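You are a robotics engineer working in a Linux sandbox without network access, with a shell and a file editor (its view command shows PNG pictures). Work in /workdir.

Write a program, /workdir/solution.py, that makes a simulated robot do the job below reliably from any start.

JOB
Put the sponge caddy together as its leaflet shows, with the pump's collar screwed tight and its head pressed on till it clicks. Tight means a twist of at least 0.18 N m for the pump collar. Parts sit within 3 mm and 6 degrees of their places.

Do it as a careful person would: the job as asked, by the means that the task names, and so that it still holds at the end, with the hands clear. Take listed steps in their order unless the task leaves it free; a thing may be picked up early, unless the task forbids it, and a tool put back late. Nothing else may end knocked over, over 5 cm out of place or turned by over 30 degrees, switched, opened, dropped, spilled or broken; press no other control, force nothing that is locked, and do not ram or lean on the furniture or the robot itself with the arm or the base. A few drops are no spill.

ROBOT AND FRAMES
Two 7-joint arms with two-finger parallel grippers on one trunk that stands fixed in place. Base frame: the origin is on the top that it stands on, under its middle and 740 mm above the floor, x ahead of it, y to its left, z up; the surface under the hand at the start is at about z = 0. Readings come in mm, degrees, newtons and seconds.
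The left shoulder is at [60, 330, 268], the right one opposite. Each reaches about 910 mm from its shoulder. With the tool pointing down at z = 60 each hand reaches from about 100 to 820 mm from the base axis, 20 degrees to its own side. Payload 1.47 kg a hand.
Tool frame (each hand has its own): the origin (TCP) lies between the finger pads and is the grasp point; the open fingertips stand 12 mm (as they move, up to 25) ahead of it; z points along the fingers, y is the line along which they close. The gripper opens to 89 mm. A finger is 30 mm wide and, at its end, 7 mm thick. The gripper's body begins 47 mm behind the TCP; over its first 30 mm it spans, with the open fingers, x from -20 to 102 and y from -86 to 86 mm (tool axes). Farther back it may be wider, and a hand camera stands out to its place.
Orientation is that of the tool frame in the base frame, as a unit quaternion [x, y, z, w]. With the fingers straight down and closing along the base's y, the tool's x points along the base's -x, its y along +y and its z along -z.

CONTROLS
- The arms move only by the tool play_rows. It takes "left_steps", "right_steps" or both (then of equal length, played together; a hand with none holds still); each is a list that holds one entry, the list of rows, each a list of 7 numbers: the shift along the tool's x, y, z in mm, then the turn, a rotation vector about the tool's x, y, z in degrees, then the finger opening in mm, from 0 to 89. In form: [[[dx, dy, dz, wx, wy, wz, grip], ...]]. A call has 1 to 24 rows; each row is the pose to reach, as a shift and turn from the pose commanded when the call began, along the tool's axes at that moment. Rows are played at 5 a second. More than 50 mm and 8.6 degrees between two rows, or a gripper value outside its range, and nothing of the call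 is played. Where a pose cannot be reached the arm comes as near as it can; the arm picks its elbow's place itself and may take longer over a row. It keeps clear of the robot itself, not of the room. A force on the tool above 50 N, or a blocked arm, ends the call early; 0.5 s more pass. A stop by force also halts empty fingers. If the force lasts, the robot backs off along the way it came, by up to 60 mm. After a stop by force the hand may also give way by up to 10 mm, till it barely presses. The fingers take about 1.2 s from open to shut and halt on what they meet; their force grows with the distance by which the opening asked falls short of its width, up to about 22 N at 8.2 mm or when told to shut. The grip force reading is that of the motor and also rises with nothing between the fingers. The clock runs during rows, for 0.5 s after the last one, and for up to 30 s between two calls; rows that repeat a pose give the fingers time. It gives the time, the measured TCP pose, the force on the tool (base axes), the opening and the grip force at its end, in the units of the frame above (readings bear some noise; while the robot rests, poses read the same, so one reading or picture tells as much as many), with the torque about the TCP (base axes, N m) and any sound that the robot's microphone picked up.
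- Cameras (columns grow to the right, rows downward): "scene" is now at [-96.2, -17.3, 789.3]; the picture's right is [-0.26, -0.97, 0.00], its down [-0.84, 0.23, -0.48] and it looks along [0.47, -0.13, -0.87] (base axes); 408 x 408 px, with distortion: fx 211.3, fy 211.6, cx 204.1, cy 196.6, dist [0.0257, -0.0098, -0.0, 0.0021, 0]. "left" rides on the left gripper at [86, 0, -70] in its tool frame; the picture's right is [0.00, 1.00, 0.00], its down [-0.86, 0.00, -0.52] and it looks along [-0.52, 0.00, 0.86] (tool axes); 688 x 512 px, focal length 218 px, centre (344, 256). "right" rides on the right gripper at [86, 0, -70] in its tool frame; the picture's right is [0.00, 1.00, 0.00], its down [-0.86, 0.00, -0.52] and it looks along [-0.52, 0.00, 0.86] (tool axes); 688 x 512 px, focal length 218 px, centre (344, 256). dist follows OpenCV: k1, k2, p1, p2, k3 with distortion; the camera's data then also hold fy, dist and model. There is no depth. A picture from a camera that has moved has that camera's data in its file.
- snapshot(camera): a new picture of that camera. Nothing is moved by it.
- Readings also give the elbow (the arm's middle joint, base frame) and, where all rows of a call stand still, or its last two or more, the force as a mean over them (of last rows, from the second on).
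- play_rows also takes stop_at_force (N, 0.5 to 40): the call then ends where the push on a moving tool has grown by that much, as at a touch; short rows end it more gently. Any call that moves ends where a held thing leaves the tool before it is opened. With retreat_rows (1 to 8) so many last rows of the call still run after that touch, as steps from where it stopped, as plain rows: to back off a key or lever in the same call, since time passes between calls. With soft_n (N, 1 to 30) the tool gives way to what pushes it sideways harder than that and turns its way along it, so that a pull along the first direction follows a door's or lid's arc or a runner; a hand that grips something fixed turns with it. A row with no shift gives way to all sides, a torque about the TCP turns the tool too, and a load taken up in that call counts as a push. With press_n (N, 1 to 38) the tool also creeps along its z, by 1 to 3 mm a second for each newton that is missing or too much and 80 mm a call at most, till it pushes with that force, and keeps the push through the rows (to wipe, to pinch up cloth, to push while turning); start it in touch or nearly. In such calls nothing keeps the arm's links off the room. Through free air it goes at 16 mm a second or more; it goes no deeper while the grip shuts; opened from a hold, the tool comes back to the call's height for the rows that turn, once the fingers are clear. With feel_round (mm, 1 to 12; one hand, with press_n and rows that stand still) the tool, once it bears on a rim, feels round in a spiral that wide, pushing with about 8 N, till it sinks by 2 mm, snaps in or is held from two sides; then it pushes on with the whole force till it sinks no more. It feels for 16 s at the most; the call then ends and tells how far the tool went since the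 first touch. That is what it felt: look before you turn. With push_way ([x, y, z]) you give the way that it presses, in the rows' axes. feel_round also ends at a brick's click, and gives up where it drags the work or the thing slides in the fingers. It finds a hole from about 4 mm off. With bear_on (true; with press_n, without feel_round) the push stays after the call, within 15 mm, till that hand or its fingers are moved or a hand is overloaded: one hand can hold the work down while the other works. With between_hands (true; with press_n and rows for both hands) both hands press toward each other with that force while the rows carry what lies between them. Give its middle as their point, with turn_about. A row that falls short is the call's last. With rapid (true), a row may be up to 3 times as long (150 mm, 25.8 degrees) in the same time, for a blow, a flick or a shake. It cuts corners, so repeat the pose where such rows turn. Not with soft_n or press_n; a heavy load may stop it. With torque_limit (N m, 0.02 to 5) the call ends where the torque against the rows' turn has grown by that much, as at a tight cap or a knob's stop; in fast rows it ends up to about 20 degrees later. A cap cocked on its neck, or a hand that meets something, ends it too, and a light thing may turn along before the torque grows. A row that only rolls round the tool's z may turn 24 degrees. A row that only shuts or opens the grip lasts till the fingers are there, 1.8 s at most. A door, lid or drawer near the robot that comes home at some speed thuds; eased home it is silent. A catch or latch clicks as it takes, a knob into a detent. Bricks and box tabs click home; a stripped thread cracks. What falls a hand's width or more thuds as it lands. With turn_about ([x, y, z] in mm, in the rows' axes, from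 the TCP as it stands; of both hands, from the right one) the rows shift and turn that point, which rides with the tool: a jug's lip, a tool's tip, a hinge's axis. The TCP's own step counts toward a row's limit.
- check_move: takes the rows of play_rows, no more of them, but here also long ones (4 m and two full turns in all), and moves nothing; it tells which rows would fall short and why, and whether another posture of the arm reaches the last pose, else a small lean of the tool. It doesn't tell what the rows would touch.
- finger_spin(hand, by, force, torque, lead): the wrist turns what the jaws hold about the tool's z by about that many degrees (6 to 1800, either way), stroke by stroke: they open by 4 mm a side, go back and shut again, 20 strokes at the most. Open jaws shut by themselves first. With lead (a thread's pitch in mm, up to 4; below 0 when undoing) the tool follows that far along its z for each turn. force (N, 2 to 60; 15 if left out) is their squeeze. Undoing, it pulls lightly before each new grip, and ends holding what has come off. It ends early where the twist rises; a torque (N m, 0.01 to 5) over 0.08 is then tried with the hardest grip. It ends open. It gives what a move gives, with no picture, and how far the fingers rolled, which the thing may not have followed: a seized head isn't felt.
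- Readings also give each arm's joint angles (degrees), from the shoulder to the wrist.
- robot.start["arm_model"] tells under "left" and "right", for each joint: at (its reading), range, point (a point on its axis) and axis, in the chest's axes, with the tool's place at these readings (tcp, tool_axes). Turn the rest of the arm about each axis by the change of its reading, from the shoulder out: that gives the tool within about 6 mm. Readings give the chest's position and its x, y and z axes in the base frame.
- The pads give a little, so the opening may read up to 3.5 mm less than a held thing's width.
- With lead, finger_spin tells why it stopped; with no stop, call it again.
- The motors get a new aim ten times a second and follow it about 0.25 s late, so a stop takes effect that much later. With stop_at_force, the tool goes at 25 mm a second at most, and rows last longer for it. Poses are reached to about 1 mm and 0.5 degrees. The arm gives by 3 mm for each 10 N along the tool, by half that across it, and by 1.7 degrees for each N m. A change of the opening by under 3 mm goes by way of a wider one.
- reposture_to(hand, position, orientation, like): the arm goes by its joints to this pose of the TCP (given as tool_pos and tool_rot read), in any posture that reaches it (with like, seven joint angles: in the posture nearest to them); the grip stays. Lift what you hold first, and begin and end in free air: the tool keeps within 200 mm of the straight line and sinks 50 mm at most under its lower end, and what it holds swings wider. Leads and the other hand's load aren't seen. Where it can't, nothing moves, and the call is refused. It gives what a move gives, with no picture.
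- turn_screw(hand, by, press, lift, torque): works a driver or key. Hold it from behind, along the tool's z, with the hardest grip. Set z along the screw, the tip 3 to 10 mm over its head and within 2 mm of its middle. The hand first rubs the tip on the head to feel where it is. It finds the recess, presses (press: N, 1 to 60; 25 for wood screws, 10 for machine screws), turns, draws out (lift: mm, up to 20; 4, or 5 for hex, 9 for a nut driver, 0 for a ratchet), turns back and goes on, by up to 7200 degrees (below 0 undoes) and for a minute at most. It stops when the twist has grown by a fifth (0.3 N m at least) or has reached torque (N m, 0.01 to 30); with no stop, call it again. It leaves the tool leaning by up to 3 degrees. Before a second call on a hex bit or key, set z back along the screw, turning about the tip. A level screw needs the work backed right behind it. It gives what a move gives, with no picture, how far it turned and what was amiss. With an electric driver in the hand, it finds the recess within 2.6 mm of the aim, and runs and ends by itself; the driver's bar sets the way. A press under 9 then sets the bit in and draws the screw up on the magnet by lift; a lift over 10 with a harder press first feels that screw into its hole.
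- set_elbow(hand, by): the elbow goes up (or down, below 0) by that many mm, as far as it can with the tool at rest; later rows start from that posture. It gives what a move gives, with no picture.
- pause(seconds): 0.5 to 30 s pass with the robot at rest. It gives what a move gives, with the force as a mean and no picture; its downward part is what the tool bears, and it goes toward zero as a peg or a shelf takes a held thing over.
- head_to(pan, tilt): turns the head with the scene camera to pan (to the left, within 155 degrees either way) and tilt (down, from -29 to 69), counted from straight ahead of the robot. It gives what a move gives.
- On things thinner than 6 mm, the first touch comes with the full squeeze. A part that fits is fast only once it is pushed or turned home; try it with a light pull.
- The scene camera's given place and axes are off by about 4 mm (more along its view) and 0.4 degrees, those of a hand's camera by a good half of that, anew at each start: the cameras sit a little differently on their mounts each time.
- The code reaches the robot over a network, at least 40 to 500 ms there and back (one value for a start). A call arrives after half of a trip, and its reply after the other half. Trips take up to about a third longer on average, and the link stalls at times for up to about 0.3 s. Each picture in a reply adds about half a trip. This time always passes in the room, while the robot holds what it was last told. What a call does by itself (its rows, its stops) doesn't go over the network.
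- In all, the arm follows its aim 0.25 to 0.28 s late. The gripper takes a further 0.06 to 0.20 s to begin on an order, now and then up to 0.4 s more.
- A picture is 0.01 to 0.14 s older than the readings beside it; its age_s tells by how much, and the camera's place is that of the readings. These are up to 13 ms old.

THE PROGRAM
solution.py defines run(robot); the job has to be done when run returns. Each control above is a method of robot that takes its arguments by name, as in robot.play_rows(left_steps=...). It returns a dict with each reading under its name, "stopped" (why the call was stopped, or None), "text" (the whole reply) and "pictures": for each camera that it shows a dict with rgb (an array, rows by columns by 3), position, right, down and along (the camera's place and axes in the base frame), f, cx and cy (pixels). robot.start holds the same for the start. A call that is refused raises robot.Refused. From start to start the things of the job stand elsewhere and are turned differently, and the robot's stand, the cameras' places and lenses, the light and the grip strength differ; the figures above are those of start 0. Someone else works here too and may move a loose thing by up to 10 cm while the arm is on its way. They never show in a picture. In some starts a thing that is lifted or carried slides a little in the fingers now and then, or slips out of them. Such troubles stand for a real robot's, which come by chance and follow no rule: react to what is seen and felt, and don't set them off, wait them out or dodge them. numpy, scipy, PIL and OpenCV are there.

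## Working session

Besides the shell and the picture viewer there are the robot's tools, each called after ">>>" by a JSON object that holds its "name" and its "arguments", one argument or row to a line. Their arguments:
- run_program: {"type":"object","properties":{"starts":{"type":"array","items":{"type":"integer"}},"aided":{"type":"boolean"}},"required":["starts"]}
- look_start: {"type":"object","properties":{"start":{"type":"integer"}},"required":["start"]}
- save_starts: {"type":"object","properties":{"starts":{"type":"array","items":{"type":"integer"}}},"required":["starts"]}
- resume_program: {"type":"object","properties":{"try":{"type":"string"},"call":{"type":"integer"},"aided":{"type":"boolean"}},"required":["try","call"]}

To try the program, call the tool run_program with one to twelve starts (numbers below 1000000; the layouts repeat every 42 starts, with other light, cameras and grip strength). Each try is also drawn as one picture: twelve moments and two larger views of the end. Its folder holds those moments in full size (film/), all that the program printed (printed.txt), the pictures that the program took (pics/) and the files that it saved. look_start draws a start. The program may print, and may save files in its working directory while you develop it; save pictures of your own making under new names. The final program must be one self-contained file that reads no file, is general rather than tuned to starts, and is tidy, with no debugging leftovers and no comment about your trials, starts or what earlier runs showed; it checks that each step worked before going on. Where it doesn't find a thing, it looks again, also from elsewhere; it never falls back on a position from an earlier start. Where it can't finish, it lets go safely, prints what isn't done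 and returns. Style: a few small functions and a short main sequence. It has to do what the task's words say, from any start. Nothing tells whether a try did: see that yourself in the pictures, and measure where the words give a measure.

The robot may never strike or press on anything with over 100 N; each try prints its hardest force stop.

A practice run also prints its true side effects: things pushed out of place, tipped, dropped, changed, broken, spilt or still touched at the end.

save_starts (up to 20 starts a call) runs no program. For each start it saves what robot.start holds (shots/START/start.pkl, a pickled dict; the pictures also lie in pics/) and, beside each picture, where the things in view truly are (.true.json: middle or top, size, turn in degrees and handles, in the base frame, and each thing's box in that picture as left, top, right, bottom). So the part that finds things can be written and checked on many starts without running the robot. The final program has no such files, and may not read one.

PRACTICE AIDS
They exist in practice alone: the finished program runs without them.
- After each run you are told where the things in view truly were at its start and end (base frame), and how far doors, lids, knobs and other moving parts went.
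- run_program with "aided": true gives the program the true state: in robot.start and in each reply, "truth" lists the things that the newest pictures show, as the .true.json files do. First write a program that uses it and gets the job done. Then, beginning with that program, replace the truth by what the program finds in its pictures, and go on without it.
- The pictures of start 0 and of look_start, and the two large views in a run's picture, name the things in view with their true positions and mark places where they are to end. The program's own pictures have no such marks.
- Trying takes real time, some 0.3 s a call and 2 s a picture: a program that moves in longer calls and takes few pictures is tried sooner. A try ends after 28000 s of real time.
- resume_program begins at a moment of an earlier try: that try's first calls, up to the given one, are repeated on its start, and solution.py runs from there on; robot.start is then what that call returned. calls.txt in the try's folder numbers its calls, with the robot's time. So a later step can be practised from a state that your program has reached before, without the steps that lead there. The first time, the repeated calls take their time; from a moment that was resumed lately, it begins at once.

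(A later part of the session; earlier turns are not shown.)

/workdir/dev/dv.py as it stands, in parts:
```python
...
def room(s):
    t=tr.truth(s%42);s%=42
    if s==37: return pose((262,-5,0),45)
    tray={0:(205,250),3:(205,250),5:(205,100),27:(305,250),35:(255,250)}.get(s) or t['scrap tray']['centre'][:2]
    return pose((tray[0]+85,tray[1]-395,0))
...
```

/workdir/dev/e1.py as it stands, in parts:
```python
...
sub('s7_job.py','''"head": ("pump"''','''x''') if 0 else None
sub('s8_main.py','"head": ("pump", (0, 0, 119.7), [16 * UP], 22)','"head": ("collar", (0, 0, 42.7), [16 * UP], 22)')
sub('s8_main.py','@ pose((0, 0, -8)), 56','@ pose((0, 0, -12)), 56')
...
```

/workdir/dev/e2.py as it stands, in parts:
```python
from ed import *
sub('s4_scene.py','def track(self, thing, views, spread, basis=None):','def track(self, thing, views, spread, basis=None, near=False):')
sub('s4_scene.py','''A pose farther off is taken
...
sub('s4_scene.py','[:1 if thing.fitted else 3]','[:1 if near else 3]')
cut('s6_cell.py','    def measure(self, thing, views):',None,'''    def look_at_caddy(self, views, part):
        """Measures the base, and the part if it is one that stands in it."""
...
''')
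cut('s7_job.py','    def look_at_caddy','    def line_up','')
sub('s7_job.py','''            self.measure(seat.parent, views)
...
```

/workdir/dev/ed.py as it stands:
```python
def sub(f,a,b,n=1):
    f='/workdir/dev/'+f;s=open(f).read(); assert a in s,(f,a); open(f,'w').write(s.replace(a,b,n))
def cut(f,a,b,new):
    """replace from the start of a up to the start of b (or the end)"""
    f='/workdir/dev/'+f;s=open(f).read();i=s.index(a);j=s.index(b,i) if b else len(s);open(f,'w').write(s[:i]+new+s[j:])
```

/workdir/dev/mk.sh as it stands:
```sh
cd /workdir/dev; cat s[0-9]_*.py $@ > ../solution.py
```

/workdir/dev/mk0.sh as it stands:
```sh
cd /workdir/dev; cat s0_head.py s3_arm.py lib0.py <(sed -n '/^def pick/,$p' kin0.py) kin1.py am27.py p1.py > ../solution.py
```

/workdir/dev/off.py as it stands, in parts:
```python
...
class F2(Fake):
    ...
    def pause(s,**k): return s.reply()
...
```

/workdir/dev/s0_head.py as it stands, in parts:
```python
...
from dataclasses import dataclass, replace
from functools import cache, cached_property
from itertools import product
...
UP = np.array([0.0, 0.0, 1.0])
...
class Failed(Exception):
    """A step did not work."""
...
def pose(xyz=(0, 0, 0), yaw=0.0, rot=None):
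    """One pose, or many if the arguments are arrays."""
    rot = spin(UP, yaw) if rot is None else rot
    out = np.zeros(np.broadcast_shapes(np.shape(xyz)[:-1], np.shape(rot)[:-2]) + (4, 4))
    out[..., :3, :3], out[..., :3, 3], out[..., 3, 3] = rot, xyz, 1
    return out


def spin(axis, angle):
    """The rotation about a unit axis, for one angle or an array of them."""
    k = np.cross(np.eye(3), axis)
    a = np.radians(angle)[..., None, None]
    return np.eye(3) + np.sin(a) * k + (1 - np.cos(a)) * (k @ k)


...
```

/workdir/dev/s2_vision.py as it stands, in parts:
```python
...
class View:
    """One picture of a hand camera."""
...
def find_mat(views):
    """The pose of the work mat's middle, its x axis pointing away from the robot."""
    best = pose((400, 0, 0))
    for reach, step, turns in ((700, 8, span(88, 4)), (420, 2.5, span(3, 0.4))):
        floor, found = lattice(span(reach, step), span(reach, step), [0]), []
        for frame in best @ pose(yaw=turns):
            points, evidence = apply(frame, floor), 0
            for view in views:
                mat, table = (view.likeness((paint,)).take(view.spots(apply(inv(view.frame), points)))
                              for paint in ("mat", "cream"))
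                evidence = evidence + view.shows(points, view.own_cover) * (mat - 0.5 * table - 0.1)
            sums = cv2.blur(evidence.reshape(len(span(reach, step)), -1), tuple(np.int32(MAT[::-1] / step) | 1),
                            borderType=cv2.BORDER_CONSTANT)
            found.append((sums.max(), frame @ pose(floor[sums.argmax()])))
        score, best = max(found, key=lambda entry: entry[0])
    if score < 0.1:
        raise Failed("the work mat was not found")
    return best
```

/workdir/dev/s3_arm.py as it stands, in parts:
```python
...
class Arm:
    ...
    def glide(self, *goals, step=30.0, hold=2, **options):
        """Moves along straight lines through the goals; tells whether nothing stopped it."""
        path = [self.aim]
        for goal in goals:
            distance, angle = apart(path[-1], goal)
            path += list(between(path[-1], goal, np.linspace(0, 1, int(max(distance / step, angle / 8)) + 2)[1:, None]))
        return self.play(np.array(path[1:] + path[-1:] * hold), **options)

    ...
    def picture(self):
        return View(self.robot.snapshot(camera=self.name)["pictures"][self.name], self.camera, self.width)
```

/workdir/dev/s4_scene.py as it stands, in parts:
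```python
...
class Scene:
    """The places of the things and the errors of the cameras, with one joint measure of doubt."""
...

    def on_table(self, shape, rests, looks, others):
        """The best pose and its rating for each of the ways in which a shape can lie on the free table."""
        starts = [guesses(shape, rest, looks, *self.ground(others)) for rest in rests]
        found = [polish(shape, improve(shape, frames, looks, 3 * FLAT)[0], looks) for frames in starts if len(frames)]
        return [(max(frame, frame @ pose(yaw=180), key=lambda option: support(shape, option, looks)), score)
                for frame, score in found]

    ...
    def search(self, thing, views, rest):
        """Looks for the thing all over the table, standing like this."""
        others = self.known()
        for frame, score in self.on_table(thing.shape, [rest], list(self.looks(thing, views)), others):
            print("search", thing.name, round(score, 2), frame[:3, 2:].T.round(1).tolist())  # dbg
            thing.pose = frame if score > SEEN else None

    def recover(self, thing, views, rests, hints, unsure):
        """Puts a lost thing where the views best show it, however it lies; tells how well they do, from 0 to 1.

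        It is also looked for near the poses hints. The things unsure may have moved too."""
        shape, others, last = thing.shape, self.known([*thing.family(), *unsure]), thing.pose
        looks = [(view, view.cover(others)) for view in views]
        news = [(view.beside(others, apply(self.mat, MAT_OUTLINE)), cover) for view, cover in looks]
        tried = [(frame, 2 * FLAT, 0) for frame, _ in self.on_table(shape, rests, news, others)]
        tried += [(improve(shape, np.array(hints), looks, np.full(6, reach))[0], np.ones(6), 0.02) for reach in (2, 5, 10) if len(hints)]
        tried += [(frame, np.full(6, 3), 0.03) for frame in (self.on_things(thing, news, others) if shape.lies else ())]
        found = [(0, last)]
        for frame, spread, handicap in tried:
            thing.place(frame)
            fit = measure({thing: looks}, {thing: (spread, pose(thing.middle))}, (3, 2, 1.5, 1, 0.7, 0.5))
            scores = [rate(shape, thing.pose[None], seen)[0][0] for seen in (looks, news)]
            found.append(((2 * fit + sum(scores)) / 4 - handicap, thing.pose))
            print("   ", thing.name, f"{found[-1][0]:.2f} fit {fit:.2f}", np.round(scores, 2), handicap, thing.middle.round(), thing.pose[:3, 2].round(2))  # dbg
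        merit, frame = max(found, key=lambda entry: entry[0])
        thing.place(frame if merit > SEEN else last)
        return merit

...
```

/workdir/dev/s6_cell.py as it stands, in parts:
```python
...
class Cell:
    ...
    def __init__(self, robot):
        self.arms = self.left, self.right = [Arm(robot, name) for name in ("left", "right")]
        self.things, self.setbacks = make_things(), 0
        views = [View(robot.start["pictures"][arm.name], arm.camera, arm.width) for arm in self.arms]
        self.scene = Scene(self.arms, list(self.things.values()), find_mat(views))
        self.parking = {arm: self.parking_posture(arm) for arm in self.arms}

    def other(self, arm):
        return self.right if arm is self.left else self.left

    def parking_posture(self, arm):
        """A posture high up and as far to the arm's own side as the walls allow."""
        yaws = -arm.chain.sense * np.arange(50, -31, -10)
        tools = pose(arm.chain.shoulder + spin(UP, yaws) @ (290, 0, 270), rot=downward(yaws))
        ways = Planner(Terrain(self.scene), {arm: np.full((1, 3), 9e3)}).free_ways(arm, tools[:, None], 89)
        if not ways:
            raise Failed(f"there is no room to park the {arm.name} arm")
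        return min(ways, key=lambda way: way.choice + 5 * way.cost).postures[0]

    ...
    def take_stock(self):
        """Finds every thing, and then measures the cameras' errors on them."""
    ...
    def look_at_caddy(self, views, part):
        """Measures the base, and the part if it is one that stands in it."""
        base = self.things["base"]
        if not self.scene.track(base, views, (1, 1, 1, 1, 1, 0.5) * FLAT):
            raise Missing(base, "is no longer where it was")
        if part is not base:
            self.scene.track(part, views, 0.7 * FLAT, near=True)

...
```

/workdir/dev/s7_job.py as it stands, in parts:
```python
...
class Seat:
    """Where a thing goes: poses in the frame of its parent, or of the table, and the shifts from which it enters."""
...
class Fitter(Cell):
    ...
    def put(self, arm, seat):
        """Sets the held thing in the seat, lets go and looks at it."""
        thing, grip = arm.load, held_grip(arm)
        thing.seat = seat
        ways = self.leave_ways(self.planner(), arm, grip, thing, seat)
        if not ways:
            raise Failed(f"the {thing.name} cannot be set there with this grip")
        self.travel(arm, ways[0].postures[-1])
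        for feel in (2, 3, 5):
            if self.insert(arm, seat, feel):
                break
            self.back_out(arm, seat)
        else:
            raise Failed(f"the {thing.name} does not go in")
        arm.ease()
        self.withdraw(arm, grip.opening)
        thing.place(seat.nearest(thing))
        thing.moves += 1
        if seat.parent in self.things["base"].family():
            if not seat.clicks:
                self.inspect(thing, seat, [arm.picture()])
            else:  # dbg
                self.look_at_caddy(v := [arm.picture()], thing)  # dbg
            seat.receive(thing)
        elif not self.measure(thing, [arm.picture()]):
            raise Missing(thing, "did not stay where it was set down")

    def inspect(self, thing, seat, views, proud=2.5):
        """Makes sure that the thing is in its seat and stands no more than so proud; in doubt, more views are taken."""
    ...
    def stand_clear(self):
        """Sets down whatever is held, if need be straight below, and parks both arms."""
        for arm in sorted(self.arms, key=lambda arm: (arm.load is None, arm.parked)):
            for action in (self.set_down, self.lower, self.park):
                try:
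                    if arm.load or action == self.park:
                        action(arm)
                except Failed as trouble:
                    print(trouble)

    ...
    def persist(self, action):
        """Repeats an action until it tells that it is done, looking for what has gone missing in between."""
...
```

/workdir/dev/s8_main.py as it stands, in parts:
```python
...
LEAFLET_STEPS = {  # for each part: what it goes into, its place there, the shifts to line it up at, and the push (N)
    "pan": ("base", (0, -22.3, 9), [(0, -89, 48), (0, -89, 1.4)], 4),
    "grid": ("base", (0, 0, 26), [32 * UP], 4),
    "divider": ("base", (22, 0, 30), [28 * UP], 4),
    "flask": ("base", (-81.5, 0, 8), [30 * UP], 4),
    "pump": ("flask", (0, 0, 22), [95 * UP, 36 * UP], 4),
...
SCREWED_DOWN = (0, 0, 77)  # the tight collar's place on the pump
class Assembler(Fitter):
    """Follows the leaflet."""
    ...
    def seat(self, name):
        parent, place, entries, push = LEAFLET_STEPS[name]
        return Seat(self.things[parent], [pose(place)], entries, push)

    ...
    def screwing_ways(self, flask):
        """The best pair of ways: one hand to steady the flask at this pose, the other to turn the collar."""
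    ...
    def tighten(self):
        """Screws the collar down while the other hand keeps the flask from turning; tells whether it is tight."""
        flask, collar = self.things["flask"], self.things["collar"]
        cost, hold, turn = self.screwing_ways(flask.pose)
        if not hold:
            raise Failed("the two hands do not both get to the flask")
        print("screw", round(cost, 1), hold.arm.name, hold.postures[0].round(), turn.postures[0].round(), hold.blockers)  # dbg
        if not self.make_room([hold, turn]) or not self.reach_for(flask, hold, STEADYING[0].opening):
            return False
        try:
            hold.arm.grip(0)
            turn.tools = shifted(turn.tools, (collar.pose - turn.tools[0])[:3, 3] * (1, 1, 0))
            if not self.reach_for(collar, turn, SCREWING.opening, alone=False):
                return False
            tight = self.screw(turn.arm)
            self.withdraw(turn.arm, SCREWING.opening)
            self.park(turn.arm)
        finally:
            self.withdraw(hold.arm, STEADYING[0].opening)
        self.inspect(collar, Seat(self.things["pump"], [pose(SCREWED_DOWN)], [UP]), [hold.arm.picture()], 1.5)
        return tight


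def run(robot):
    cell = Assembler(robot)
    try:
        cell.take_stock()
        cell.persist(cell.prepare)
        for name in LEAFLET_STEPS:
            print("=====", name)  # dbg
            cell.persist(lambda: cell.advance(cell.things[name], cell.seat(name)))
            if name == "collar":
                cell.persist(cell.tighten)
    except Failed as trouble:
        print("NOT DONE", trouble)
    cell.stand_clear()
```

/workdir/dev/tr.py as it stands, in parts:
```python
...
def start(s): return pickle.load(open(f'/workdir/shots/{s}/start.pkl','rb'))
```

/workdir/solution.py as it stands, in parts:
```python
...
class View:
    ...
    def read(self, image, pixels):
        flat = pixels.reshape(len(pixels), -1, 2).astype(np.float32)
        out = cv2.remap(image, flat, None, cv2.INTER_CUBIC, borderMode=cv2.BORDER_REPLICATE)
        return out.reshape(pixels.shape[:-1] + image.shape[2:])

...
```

```bash
cd /workdir/dev; python - <<'E'
from ed import *
sub('s4_scene.py','def on_table(self, shape, rests, looks, others):','def on_ground(self, shape, rests, looks, others):')
sub('s4_scene.py','self.on_table(','self.on_ground(',9)
sub('s4_scene.py','''            found.append(((2 * fit + sum(scores)) / 4 - handicap, thing.pose))
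''','''            turned_over = thing.pose[2, :3] @ last[2, :3] < 0.5
            found.append(((2 * fit + sum(scores)) / 4 - handicap - 0.03 * turned_over, thing.pose))
''')
E
cat off.py | head -70; cat offall.sh
```

```text
"""whole job on the kinematic stand-in with perfect sight"""
import os
os.environ['OMP_NUM_THREADS']=os.environ['OPENBLAS_NUM_THREADS']='1'
import dv
from fake import *
import io,contextlib,traceback
class F2(Fake):
    want=30
    def play_rows(s,**kw):
        r=super().play_rows(**kw)
        for h in s.w:
            if s.w[h]==0: s.w[h]=s.held.setdefault(h,s.want)
            elif h+'_steps' in kw: s.held.pop(h,None)
        r=s.reply()
        if 'torque_limit' in kw: 
            for h in s.w: r[h+'_wrist_torque']=np.array([0,0,0.4])
        r['heard']='snap'
        return r
    def pause(s,**k): return s.reply()
Scene.track=lambda *a,**k: True
Arm.picture=lambda s: None
Assembler.screw=staticmethod(lambda arm: True)
_take=Fitter.take
def take(self,thing,plan): self.left.robot.want=plan.grip.width;return _take(self,thing,plan)
Fitter.take=take
def layout(s):
    TP=true_poses(s);M=room(s)
    TP.setdefault('pan',M@pose((-170,-230,0),30))
    for p,(h,z) in HOLDERS.items(): TP.setdefault(h,shifted(TP[p],-z*UP))
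    c=[(t['centre'],t['yaw']) for cam in('scene','left','right') for t in json.load(open(f'/workdir/shots/{s}/pics/000_{cam}.true.json'))['things'] if t['name']=='leaflet' and apply(inv(M),t['centre'])[0,1]<300]
    c=pose((*c[0][0][:2],0),c[0][1]) if c else M@pose((292,0,0),-90)
    TP['leaflet']=c@pose((0,-92,0))@LEAFLET.rests[1];TP['tray']=M@pose((-85,395,0))
    return TP
def stock(self):
    for n,f in layout(self.left.robot.s).items(): self.things[n].pose=f
Cell.take_stock=stock
def one(s,verbose=False):
    f=F2(s);f.s=s;f.held={};buf=io.StringIO();t=time.time();res='ok'
    try:
        with contextlib.redirect_stdout(buf): run(f)
    except Failed as e: res='FAILED '+str(e)
    except Exception: res='CRASH '+' | '.join(l.strip() for l in traceback.format_exc().split('\n') if l.startswith('  File') or 'Error' in l)[-260:]
    L=buf.getvalue().split('\n');open(f'/tmp/off_{s}.txt','w').write(buf.getvalue())
    if verbose: print('\n'.join(l for l in L if l.strip() and not l.startswith(('    settle','gripped','insert'))))
    step='';ev=['SITES%d'%sum(l.startswith('site') for l in L)]+['MOVED']*any(l.startswith('plan base') for l in L)
    for l in L:
        if l.startswith('====='): step=l[6:]
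        elif l.startswith('plan') and ' table ' in l and 'base' not in l: ev.append(f'{step}>{l.split()[1]}')
        elif 'LIMIT' in l: ev.append(step+':LIMIT')
        elif 'trying again' in l: ev.append(step+':'+l[:-14][-28:])
        elif 'not done' in l.lower(): res=l
    costs=[float(l.split('cost ')[1].split()[0]) for l in L if l.startswith('plan')]
    print(s,res,step if res!='ok' else '',f'{time.time()-t:.0f}s',f.n,'maxcost',max(costs,default=0),' '.join(ev[:12]),flush=True)
if __name__=='__main__':
    v='-v' in sys.argv
    for s in [int(a) for a in sys.argv[1:] if a!='-v']: one(s,v)
cd /workdir/dev; L=${@:-$(seq 0 41)}; echo $L | xargs -n 3 -P 2 python3 off.py | sort -n | cut -c1-230
```

```bash
cd /workdir/dev; cat res.py; python - <<'E'
from ed import *
sub('s2_vision.py','''    """The pose of the work mat's middle, its x axis pointing away from the robot."""''','''    """The pose of the work mat's middle, its x axis pointing away from the robot; None if the views do not show it."""''')
sub('s2_vision.py','''    if score < 0.1:
        raise Failed("the work mat was not found")
    return best''','''    return best if score > 0.1 else None''')
cut('s6_cell.py','''        views = [View(robot.start["pictures"][arm.name]''','''    def other(self''','''        self.scene, self.parking = None, {}

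''')
sub('s6_cell.py','''    def parking_posture(self, arm):''','''    def get_bearings(self):
        """Finds the work mat, which tells where the walls are."""
        views = [arm.picture() for arm in self.arms]
        for _ in range(3):
            if (mat := find_mat(views)) is not None:
                self.scene = Scene(self.arms, list(self.things.values()), mat)
                self.parking = {arm: self.parking_posture(arm) for arm in self.arms}
                return
            for arm in self.arms:
                arm.glide(arm.tool @ pose((0, 0, -25), rot=spin(Y, -12)))
                views.append(arm.picture())
        raise Failed("the work mat was not found")

    def parking_posture(self, arm):''')
sub('s7_job.py','''        for arm in sorted(self.arms, key=lambda arm: (arm.load is None, arm.parked)):''','''        for arm in sorted(self.parking, key=lambda arm: (arm.load is None, arm.parked)):''')
cut('s8_main.py','def run(robot):',None,'''def run(robot):
    cell = Assembler(robot)
    steps = dict(cell.steps())
    try:
        cell.get_bearings()
        cell.take_stock()
        cell.persist(cell.prepare)
        for name in list(steps):
            print("=====", name)  # dbg
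            cell.persist(steps[name])
            del steps[name]
        print("The caddy is put together.")
    except Exception as trouble:
        print(f"Stopped: {trouble}. Not done: {', '.join(steps)}.")
        import traceback; traceback.print_exc()  # dbg
    cell.stand_clear()
''')
sub('s8_main.py','''        self.inspect(collar, Seat(self.things["pump"], [pose(SCREWED_DOWN)], [UP]), [hold.arm.picture()], 1.5)
        return tight
''','''        self.inspect(collar, Seat(self.things["pump"], [pose(SCREWED_DOWN)], [UP]), [hold.arm.picture()], 1.5)
        return tight

    def steps(self):
        """The leaflet's steps in their order, each with the action that is repeated until it is done."""
        for name in LEAFLET_STEPS:
            yield f"fit the {name}", partial(self.advance, self.things[name], self.seat(name))
            if name == "collar":
                yield "tighten the collar", self.tighten
''')
sub('s0_head.py','from functools import cache, cached_property','from functools import cache, cached_property, partial')
sub('s8_main.py','cost, hold, turn = self.screwing_ways(flask.pose)','_, hold, turn = self.screwing_ways(flask.pose)')
sub('s8_main.py','print("screw", round(cost, 1),','print("screw",')
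sub('s7_job.py','''            if not seat.clicks:
                self.inspect(thing, seat, [arm.picture()])
            else:  # dbg
                self.look_at_caddy(v := [arm.picture()], thing)  # dbg
''','''            if not seat.clicks:
                self.inspect(thing, seat, [arm.picture()])
            if seat.clicks: self.look_at_caddy([arm.picture()], thing)  # dbg
''')
sub('off.py',"Arm.picture=lambda s: None","Arm.picture=lambda s: None\nimport dv as _dv\n_S=[0]\nfind_mat_=lambda v: room(_S[0])\nCell.get_bearings.__globals__['find_mat']=find_mat_")
sub('off.py',"    f=F2(s);","    _S[0]=s;f=F2(s);")
sub('off.py',"step=l[6:]","step=l.split()[-1]")
E
head -20 fake.py; timeout 500 python off.py 17 20
```

```text
# ---- dev resume harness
def _resume(robot, d, k, opening={}):
    import os
    d='/workdir/runs/'+d;s=int(d.split('start')[-1])
    st=_pk.load(open(d+'/start.pkl' if os.path.exists(d+'/start.pkl') else f'/workdir/shots/{s}/start.pkl','rb'))
    class R:
        start=st;Refused=robot.Refused
        def __getattr__(self,n): return getattr(robot,n)
    cell=Assembler(R())
    e=_pk.load(open(f'{d}/e{k:03d}.pkl' if isinstance(k,int) else f'{d}/{k}.pkl','rb'))['after']
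    r=robot.pause(seconds=0.5)
    for arm in cell.arms:
        arm.note(r);arm.camera.error=e['errors'][arm.name].copy();arm.opening=opening.get(arm.name,e.get('openings',{}).get(arm.name,89.0))
        arm.parked=np.abs(arm.posture-cell.parking[arm]).max()<4
    for n,(p,f) in e['poses'].items():
        t=cell.things[n];t.pose,t.fitted=p,f
        if f and n in LEAFLET_STEPS:
            t.seat=cell.seat(n);t.seat.parent.contents+=(t,)
    return cell
"""kinematic stand-in for the robot, for planner tests"""
from dv import *
class Fake:
    class Refused(Exception): pass
    def __init__(s,n,verbose=False):
        s.start=tr.start(n);s.ch={h:Chain(s.start,h) for h in('left','right')};s.q={h:np.array(s.start[h+'_joint angles']) for h in s.ch};s.w={h:89. for h in s.ch};s.n=0;s.v=verbose
    def reply(s):
        r={'stopped':None,'text':''};s.n+=1
        for h in s.ch:
            T=s.ch[h].forward(s.q[h])[2]
            r.update({h+'_tool_pos':T[:3,3],h+'_tool_rot':Rotation.from_matrix(T[:3,:3]).as_quat(),h+'_joint angles':s.q[h],h+'_gripper_width':s.w[h],h+'_contact_force':np.zeros(3),h+'_wrist_torque':np.zeros(3)})
        return r
    def reposture_to(s,hand,position,orientation,like):
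        if s.v: print('  swing',hand,np.round(position),np.round(like))
        s.q[hand]=np.array(like);return s.reply()
    def play_rows(s,**kw):
        h='left' if 'left_steps' in kw else 'right';c=s.ch[h];T=c.forward(s.q[h])[2]
        for r in kw[h+'_steps'][0]:
            s.q[h]=c.approach(s.q[h][None],(T@pose(r[:3],rot=rotation(r[3:6])))[None],4)[0][0];s.w[h]=r[6]
            if (s.q[h]<c.limits[0]).any() or (s.q[h]>c.limits[1]).any(): print('  !!LIMIT',h,s.q[h].round())
17 ok  23s 351 maxcost 4.8 SITES2 pan>pan
20 ok  23s 401 maxcost 7.1 SITES3 >pan pan>flask pan>head
```

```bash
cd /workdir/dev; python - <<'E'
from ed import *
sub('res.py',"    r=robot.pause(seconds=0.5)\n","    cell.scene=Scene(cell.arms,list(cell.things.values()),e['mat']);cell.parking={arm:cell.parking_posture(arm) for arm in cell.arms}\n    r=robot.pause(seconds=0.5)\n")
E
cat > final.sh <<'E'
cd /workdir/dev; cat s[0-9]_*.py | grep -v '# dbg$' > ${1:-../solution.py}
E
bash final.sh /tmp/final.py; python -c "import ast;ast.parse(open('/tmp/final.py').read())"; python -m pyflakes /tmp/final.py 2>&1 | head; wc -l /tmp/final.py; bash mk.sh rec.py
```

```text
python3.13: No module named pyflakes
2047 /tmp/final.py
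```

>>> {"name": "run_program", "arguments": {
  "starts": [101,104,106,107]
}}

```text
start 101: the program ran to its end; ended at 765 s after 338 calls; force stops 0; side effects: none; picture: runs/032_start101/film.png
truly, at the start (base frame, mm): caddy base middle [399.0, -235.0, 27.0], turned -90.0 degrees; drip pan middle [348.0, -442.0, 11.0], turned -109.0 degrees; drain grid middle [245.0, -194.0, 16.0], turned 170.0 degrees; sponge divider middle [516.0, -432.0, 30.0], turned -86.0 degrees; soap flask middle [245.0, -67.0, 56.0], turned 139.0 degrees; pump unit middle [411.0, -58.0, 76.0], turned -92.0 degrees; brush pot middle [213.0, 29.0, 24.0], turned 102.0 degrees; knob brush middle [346.0, 34.0, 40.0], turned 21.0 degrees; rail bow middle [531.0, -212.0, 75.0], turned -90.0 degrees; pump collar middle [455.0, 58.0, 10.0], turned 74.0 degrees; pump head middle [272.0, -304.0, 11.0], turned -178.0 degrees; turned pump stand middle [411.0, -58.0, 50.0], turned -92.0 degrees; slotted block middle [516.0, -432.0, 11.0], turned -86.0 degrees; leaflet middle [679.0, -195.0, 133.0], turned -90.0 degrees; long drilled block middle [532.0, -212.0, 17.0], turned -90.0 degrees; scrap tray middle [305.0, 200.0, 11.0], turned 0.0 degrees
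truly, at the end (base frame, mm): caddy base middle [399.0, -235.0, 27.0], turned -90.0 degrees; drip pan middle [376.0, -235.0, 19.0], turned -90.0 degrees; drain grid middle [397.0, -234.0, 42.0], turned -90.0 degrees; sponge divider middle [517.0, -440.0, 30.0], turned -87.0 degrees; soap flask middle [503.0, -19.0, 56.0], turned 119.0 degrees; pump unit middle [411.0, -58.0, 76.0], turned -92.0 degrees; brush pot middle [213.0, 29.0, 24.0], turned 102.0 degrees; knob brush middle [346.0, 34.0, 40.0], turned 21.0 degrees; rail bow middle [531.0, -212.0, 75.0], turned -90.0 degrees; pump collar middle [455.0, 58.0, 10.0], turned 74.0 degrees; pump head middle [272.0, -304.0, 11.0], turned -178.0 degrees

    cell.persist(steps[name])
    ~~~~~~~~~~~~^^^^^^^^^^^^^
  File "solution.py", line 2111, in _ps
    return _persist(self,action)
  File "solution.py", line 1873, in persist
    if action():
       ~~~~~~^^
  File "solution.py", line 1677, in advance
    self.put(holder, holder.load.seat)
    ~~~~~~~~^^^^^^^^^^^^^^^^^^^^^^^^^^
  File "solution.py", line 1811, in put
    raise Failed(f"the {thing.name} cannot be set there with this grip")
<run_path>.Failed: the divider cannot be set there with this grip
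[65]  track divider block worth 0.91 [0.68] score 0.64 [-0.  0. -0.] [0.  0.  0.1] 
[66]  track divider worth 0.66 [0.59] score 0.61 [-0.1  0.2 -0.1] [ 0.1 -0.1 -0. ] 
[67]  track divider block worth 0.83 [0.7] score 0.54 [-0.  -0.1 -0. ] [ 0.  0. -0.] 
[68]  track divider worth 0.81 [0.58] score 0.63 [-0.5  0.3 -0.2] [-0.1 -0.4  0.1] 
insert divider [-0.2 -0.3  0.6] [ 0.4 -0.1  0.5] True 
[69]  track divider worth 0.83 [0.39 0.51 0.47] score 0.69 [-2.4 -2.1 -1.7] [0.5 0.6 0.2] 



............................................................................................................................................................................................................................................................................................................................................................................................................................................................................................................................................................................................................................................................................................................................................................................................................................................................................................................................................................................................................................................................................................................................................................................................................................................................................................................................................................................................................................................................................................................................................................

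start 104: the program ran to its end; ended at 720 s after 378 calls; force stops 0; side effects: none; picture: runs/032_start104/film.png
truly, at the start (base frame, mm): caddy base middle [303.0, -251.0, 27.0], turned 161.0 degrees; drip pan middle [232.0, -437.0, 11.0], turned 48.0 degrees; drain grid middle [400.0, -421.0, 16.0], turned -91.0 degrees; sponge divider middle [502.0, -359.0, 30.0], turned -59.0 degrees; soap flask middle [314.0, -86.0, 56.0], turned -30.0 degrees; pump unit middle [483.0, 30.0, 76.0], turned -124.0 degrees; brush pot middle [270.0, 12.0, 24.0], turned -40.0 degrees; knob brush middle [148.0, -73.0, 40.0], turned -18.0 degrees; rail bow middle [523.0, -186.0, 75.0], turned -90.0 degrees; pump collar middle [399.0, 26.0, 10.0], turned 91.0 degrees; pump head middle [401.0, -119.0, 11.0], turned -124.0 degrees; turned pump stand middle [483.0, 30.0, 50.0], turned -124.0 degrees; slotted block middle [502.0, -359.0, 11.0], turned -59.0 degrees; long drilled block middle [524.0, -186.0, 17.0], turned -90.0 degrees; scrap tray middle [305.0, 200.0, 11.0], turned 0.0 degrees
truly, at the end (base frame, mm): caddy base middle [303.0, -253.0, 27.0], turned 161.0 degrees; drip pan middle [311.0, -231.0, 19.0], turned 161.0 degrees; drain grid middle [304.0, -252.0, 42.0], turned -19.0 degrees; sponge divider middle [282.0, -246.0, 55.0], turned -19.0 degrees; soap flask middle [380.0, -278.0, 64.0], turned -59.0 degrees; pump unit middle [380.0, -278.0, 96.0], turned -158.0 degrees; brush pot middle [226.0, -225.0, 32.0], turned -165.0 degrees; knob brush middle [226.0, -226.0, 52.0], turned -24.0 degrees; rail bow middle [290.0, -290.0, 79.0], turned -19.0 degrees; pump collar middle [380.0, -278.0, 116.0], turned -64.0 degrees; pump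 head middle [367.0, -274.0, 160.0], turned 161.0 degrees
h 0.53 [0.47] score 0.48 [-0.1 -0.4 -0. ] [ 0. -0.  0.] 
[116]  track brush worth 0.47 [0.52 0.41 0.28] score 0.68 [ 0.1 -0.2 -0.5] [-0.  -0.2 -0. ] 
===== fit the rail
checkpoint 12 call 353
plan rail  right grip 0.0 cost 1.4 (29, [14, 32, 0, 85, 7, 92, 102], 0) (30, [30, -23, 0, 152, -20, 75, 58], 0)
[117]  track rail worth 0.77 [0.53 0.39 0.34] score 0.58 [-0.  -0.2  0.1] [ 0.  -0.1  0. ] 
gripped rail 13.7 [ 0.2 -0.3  0.5]
[118]  track base worth 0.53 [0.61] score 0.70 [0.2 0.6 0. ] [-0.  -0.  -0.1] 
[119]  track rail worth 0.72 [0.58] score 0.45 [ 0.2 -0.2 -0.2] [ 0.1 -0.1  0. ] 
[120]  track base worth 0.50 [0.63] score 0.66 [-0.2 -0.1  0. ] [-0.  0. -0.] 
[121]  track rail worth 0.72 [0.6] score 0.38 [-0.2  0.2 -0.1] [-0.1 -0.   0. ] 
insert rail [-0.1 -0.4 -0. ] [0.  0.7 0.7] True 
[122]  track base worth 0.48 [0.66] score 0.76 [0.1 0.1 0. ] [-0. -0.  0.] 
[123]  track rail worth 0.64 [0.5  0.41 0.37] score 0.50 [ 0.   0.2 -0.2] [-0.2 -0.1  0. ] 
The caddy is put together.



...............................................................................................................................................................................................................................................................................................................................................................................................................................................................................................................................................................................................................................................................................................................................................................................................................................................................................................................................................................................................................................................................................................................................................................................................................................................................................................................................................................................................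.............................................................................................................................................................

start 106: the program ran to its end; ended at 753 s after 383 calls; force stops 0; side effects: none; picture: runs/032_start106/film.png
truly, at the start (base frame, mm): caddy base middle [415.0, -204.0, 27.0], turned -92.0 degrees; drip pan middle [231.0, -343.0, 11.0], turned 119.0 degrees; drain grid middle [379.0, -407.0, 16.0], turned 40.0 degrees; sponge divider middle [523.0, -397.0, 30.0], turned -94.0 degrees; soap flask middle [513.0, 102.0, 56.0], turned 4.0 degrees; pump unit middle [414.0, -41.0, 76.0], turned -93.0 degrees; brush pot middle [233.0, -6.0, 24.0], turned 34.0 degrees; knob brush middle [362.0, 108.0, 40.0], turned 79.0 degrees; rail bow middle [518.0, -206.0, 75.0], turned -88.0 degrees; pump collar middle [312.0, -231.0, 10.0], turned -137.0 degrees; pump head middle [236.0, -154.0, 11.0], turned 74.0 degrees; turned pump stand middle [414.0, -41.0, 50.0], turned -93.0 degrees; slotted block middle [523.0, -397.0, 11.0], turned -94.0 degrees; long drilled block middle [519.0, -206.0, 17.0], turned -88.0 degrees; leaflet middle [676.0, -184.0, 133.0], turned -90.0 degrees; scrap tray middle [305.0, 200.0, 11.0], turned 0.0 degrees
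truly, at the end (base frame, mm): caddy base middle [419.0, -193.0, 27.0], turned -96.0 degrees; drip pan middle [397.0, -191.0, 19.0], turned -95.0 degrees; drain grid middle [418.0, -192.0, 42.0], turned -95.0 degrees; sponge divider middle [416.0, -216.0, 55.0], turned -96.0 degrees; soap flask middle [427.0, -112.0, 64.0], turned -8.0 degrees; brush pot middle [411.0, -274.0, 32.0], turned 16.0 degrees; knob brush middle [412.0, -275.0, 52.0], turned 57.0 degrees; rail bow middle [460.0, -198.0, 79.0], turned -95.0 degrees; pump collar middle [427.0, -112.0, 116.0], turned -177.0 degrees; pump head middle [426.0, -126.0, 160.0], turned -95.0 degrees
 [ 0. -0. -0.] 
[112]  track brush worth 0.36 [0.55 0.41] score 0.83 [ 0.2 -0.1 -0.3] [0.1 0.2 0. ] 
===== fit the rail
checkpoint 12 call 361
plan rail  right grip 0.0 cost 1.0 (29, [12, 30, 0, 88, 5, 91, -80], 0) (30, [13, 19, 0, 104, 9, 86, -75], 0)
[113]  track rail worth 0.75 [0.4  0.27 0.3 ] score 0.49 [ 0.  -0.5 -0.1] [-0. -0. -0.] 
gripped rail 14.2 [0.  0.3 0.3]
[114]  track base worth 0.61 [0.46 0.28 0.26] score 0.67 [ 0.5 -0.7  0. ] [-0.  0.  0.] 
[115]  track rail worth 0.64 [0.52 0.31 0.27] score 0.43 [ 0.2 -0.  -0.2] [ 0.   0.2 -0. ] 
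[116]  track base worth 0.52 [0.5  0.33 0.36] score 0.65 [ 0.1 -0.1  0. ] [-0. -0. -0.] 
[117]  track rail worth 0.66 [0.51 0.33 0.31] score 0.41 [0.1 0.1 0.1] [ 0.1 -0.1  0.2] 
insert rail [ 0.3 -0.2 -0.4] [-0.2 -0.3  0.3] True 
[118]  track base worth 0.62 [0.5  0.37 0.35] score 0.63 [ 0.2 -0.3  0. ] [-0.  -0.  -0.1] 
[119]  track rail worth 0.80 [0.5  0.39 0.34] score 0.56 [ 0.2  0.2 -0.2] [-0.4 -0.   0.3] 
The caddy is put together.



............................................................................................................................................................................................................................................................................................................................................................................................................................................................................................................................................................................................................................................................................................................................................................................................................................................................................................................................................................................................................................................................................................................................................................................................................................................................................................................................................................................................................................................................................................................................................................

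start 107: the program ran to its end; ended at 394 s after 174 calls; force stops 0; side effects: none; picture: runs/032_start107/film.png
truly, at the start (base frame, mm): caddy base middle [401.0, -159.0, 27.0], turned -82.0 degrees; drip pan middle [200.0, -407.0, 11.0], turned -93.0 degrees; drain grid middle [385.0, -420.0, 16.0], turned -23.0 degrees; sponge divider middle [521.0, -387.0, 30.0], turned -84.0 degrees; soap flask middle [113.0, -86.0, 56.0], turned 155.0 degrees; pump unit middle [471.0, 16.0, 76.0], turned -104.0 degrees; brush pot middle [168.0, -240.0, 24.0], turned -78.0 degrees; knob brush middle [279.0, -148.0, 40.0], turned 135.0 degrees; rail bow middle [524.0, -210.0, 75.0], turned -90.0 degrees; pump collar middle [510.0, 101.0, 10.0], turned -99.0 degrees; pump head middle [203.0, -150.0, 11.0], turned -16.0 degrees; turned pump stand middle [471.0, 16.0, 50.0], turned -104.0 degrees; long drilled block middle [525.0, -210.0, 17.0], turned -90.0 degrees; leaflet middle [683.0, -179.0, 133.0], turned -90.0 degrees; slotted block middle [521.0, -387.0, 11.0], turned -84.0 degrees; scrap tray middle [305.0, 200.0, 11.0], turned 0.0 degrees
truly, at the end (base frame, mm): caddy base middle [401.0, -159.0, 27.0], turned -82.0 degrees; drip pan middle [379.0, -162.0, 19.0], turned -82.0 degrees; drain grid middle [401.0, -160.0, 42.0], turned 98.0 degrees; sponge divider middle [567.0, -429.0, 2.0], turned -26.0 degrees; soap flask middle [113.0, -86.0, 56.0], turned 155.0 degrees; pump unit middle [471.0, 16.0, 76.0], turned -104.0 degrees; brush pot middle [168.0, -240.0, 24.0], turned -78.0 degrees; knob brush middle [393.0, 76.0, 40.0], turned 145.0 degrees; rail bow middle [524.0, -210.0, 75.0], turned -90.0 degrees; pump collar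 middle [510.0, 101.0, 10.0], turned -99.0 degrees; pump head middle [203.0, -150.0, 11.0], turned -16.0 degrees
  0.72  0.02]
Stopped: Can't pickle <class '<run_path>.Thing'>: import of module '<run_path>' failed. Not done: fit the divider, fit the flask, fit the pump, fit the collar, tighten the collar, fit the head, fit the pot, fit the brush, fit the rail.
Traceback (most recent call last):
  File "solution.py", line 2062, in run
    cell.persist(steps[name])
    ~~~~~~~~~~~~^^^^^^^^^^^^^
  File "solution.py", line 2111, in _ps
    return _persist(self,action)
  File "solution.py", line 1872, in persist
    self.find(thing)
    ~~~~~~~~~^^^^^^^
  File "solution.py", line 1494, in find
    if self.scene.recover(thing, views, rests, hints, unsure) > (0.48 if len(views) < 8 else SEEN):
       ~~~~~~~~~~~~~~~~~~^^^^^^^^^^^^^^^^^^^^^^^^^^^^^^^^^^^^
  File "solution.py", line 2087, in outer
    _pk.dump(e,open(f'e{len(_LOG)-1:03d}.pkl','wb'))
    ~~~~~~~~^^^^^^^^^^^^^^^^^^^^^^^^^^^^^^^^^^^^^^^^
_pickle.PicklingError: Can't pickle <class '<run_path>.Thing'>: import of module '<run_path>' failed



........................................................................................................................................................................................................................................................................................................................................................................................................................................................................................................................................................................................................................................................................................................................................................................................................................................................................................................................................................................................................................................................................................................................................................................................................................................................................................................................................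....................................................................................................................................................................................................................
```

```bash
cd /workdir; cat dev/pr.sh; grep -n "fit the divider" -A60 runs/032_start101/printed.txt | cut -c1-200 | head -90
```

```text
cat /workdir/runs/$1_start${2:-*}/printed.txt | grep -v '^$' | grep -v '^\(left_\|right_\|chest\|head \|time_s\|\.\.\.\)' | sed 's/ track//; s/worth /w/; s/score /s/; s/\b0\././g; s/  */ /g; s/-\.\([] ]\)/.\1/g; s/; the commanded pose[^,]*//; s/"[a-z]* joints allow[^]]*\], //; s/stopped in row [0-9]* ([a-z]* hand): //' | cut -c1-${3:-150}
123:===== fit the divider
124-checkpoint 4 call 274
125-plan divider  right grip 0.5 cost 1.6 (15, [-12, 10, 0, 142, 15, 13, -31], 0) (15, [12, -15, 0, 166, -12, 15, 23], 0)
126-[52]  track divider worth 0.83 [0.64] score 0.67 [-0.6 -0.2  0. ] [-0.6 -0.1 -0.5] 
127-gripped divider 4.1 [ 0.9 -0.1 -0.6]
128-the divider cannot be set there with this grip; trying again
129-the divider cannot be set there with this grip; trying again
130-[53]  track divider block worth 0.73 [0.76] score 0.70 [ 0.4 -0.8 -0. ] [ 0.   0.  -1.1] 
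131-[54]  track divider worth 0.69 [0.63] score 0.67 [ 0.2  0.3 -0. ] [-0.1  0.2  0.4] 
132-[55]  track divider block worth 0.72 [0.68] score 0.48 [-0.4 -0.   0. ] [-0.   0.  -0.4] 
133-[56]  track divider worth 0.59 [0.66] score 0.66 [ 0.5 -0.2  0.1] [ 0.   0.5 -0.1] 
134-insert divider [-0.8 -0.2  0.2] [-0.7 -0.6  0.5] True 
135-[57]  track divider worth 0.83 [0.31 0.36 0.41] score 0.68 [-1.1 -5.   0.9] [-0.3 -5.4  0.3] 
136-plan divider  right grip 0.0 cost 0.9 (5, [-14, 12, 0, 135, 2, 27, -19], 0) (0, [12, -8, 0, 153, 0, 35, 12], 0)
137-[58]  track divider worth 0.81 [0.5  0.43 0.44] score 0.63 [ 0.2  0.3 -0. ] [ 0.2  0.1 -0. ] 
138-gripped divider 4.3 [-0.4 -0.4  0. ]
139-the divider cannot be set there with this grip; trying again
140-the divider cannot be set there with this grip; trying again
141-the divider cannot be set there with this grip; trying again
142-[59]  track divider block worth 0.91 [0.28 0.53 0.5 ] score 0.62 [ 0.8 -5.3  0. ] [0.  0.  0.2] 
143-[60]  track divider worth 0.84 [0.63] score 0.62 [0.1 0.4 0. ] [-0.2  0.1  0.3] 
144-[61]  track divider block worth 0.81 [0.67] score 0.51 [ 0.2 -0.   0. ] [ 0.   0.  -0.1] 
145-[62]  track divider worth 0.62 [0.67] score 0.68 [ 0.7 -0.2  0.1] [-0.   0.5 -0.2] 
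146-insert divider [-0.2 -0.1  3.9] [-0.1 -1.2  1.3] True 
147-[63]  track divider worth 0.81 [0.57 0.49] score 0.67 [ 0.1 -0.3 -0. ] [-0.   0.   0.5] 
148-plan divider  right grip 0.0 cost 1.1 (0, [-13, 16, 0, 128, 0, 36, -17], 0) (0, [12, -8, 0, 153, 0, 35, 12], 0)
149-[64]  track divider worth 0.81 [0.58] score 0.67 [0.1 0.  0. ] [0.2 0.  0.2] 
150-gripped divider 4.0 [-0.2  0.3  0.6]
151-the divider cannot be set there with this grip; trying again
152-the divider cannot be set there with this grip; trying again
153:Stopped: the divider cannot be set there with this grip. Not done: fit the divider, fit the flask, fit the pump, fit the collar, tighten the collar, fit the head, fit the pot, fit the brush, fit t
154-Traceback (most recent call last):
155-  File "solution.py", line 2062, in run
156-    cell.persist(steps[name])
157-    ~~~~~~~~~~~~^^^^^^^^^^^^^
158-  File "solution.py", line 2111, in _ps
159-    return _persist(self,action)
160-  File "solution.py", line 1873, in persist
161-    if action():
162-       ~~~~~~^^
163-  File "solution.py", line 1677, in advance
164-    self.put(holder, holder.load.seat)
165-    ~~~~~~~~^^^^^^^^^^^^^^^^^^^^^^^^^^
166-  File "solution.py", line 1811, in put
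167-    raise Failed(f"the {thing.name} cannot be set there with this grip")
168-<run_path>.Failed: the divider cannot be set there with this grip
169-[65]  track divider block worth 0.91 [0.68] score 0.64 [-0.  0. -0.] [0.  0.  0.1] 
170-[66]  track divider worth 0.66 [0.59] score 0.61 [-0.1  0.2 -0.1] [ 0.1 -0.1 -0. ] 
171-[67]  track divider block worth 0.83 [0.7] score 0.54 [-0.  -0.1 -0. ] [ 0.  0. -0.] 
172-[68]  track divider worth 0.81 [0.58] score 0.63 [-0.5  0.3 -0.2] [-0.1 -0.4  0.1] 
173-insert divider [-0.2 -0.3  0.6] [ 0.4 -0.1  0.5] True 
174-[69]  track divider worth 0.83 [0.39 0.51 0.47] score 0.69 [-2.4 -2.1 -1.7] [0.5 0.6 0.2] 
175-
176-
177-
178-....................................................................................................................................................................................................
```

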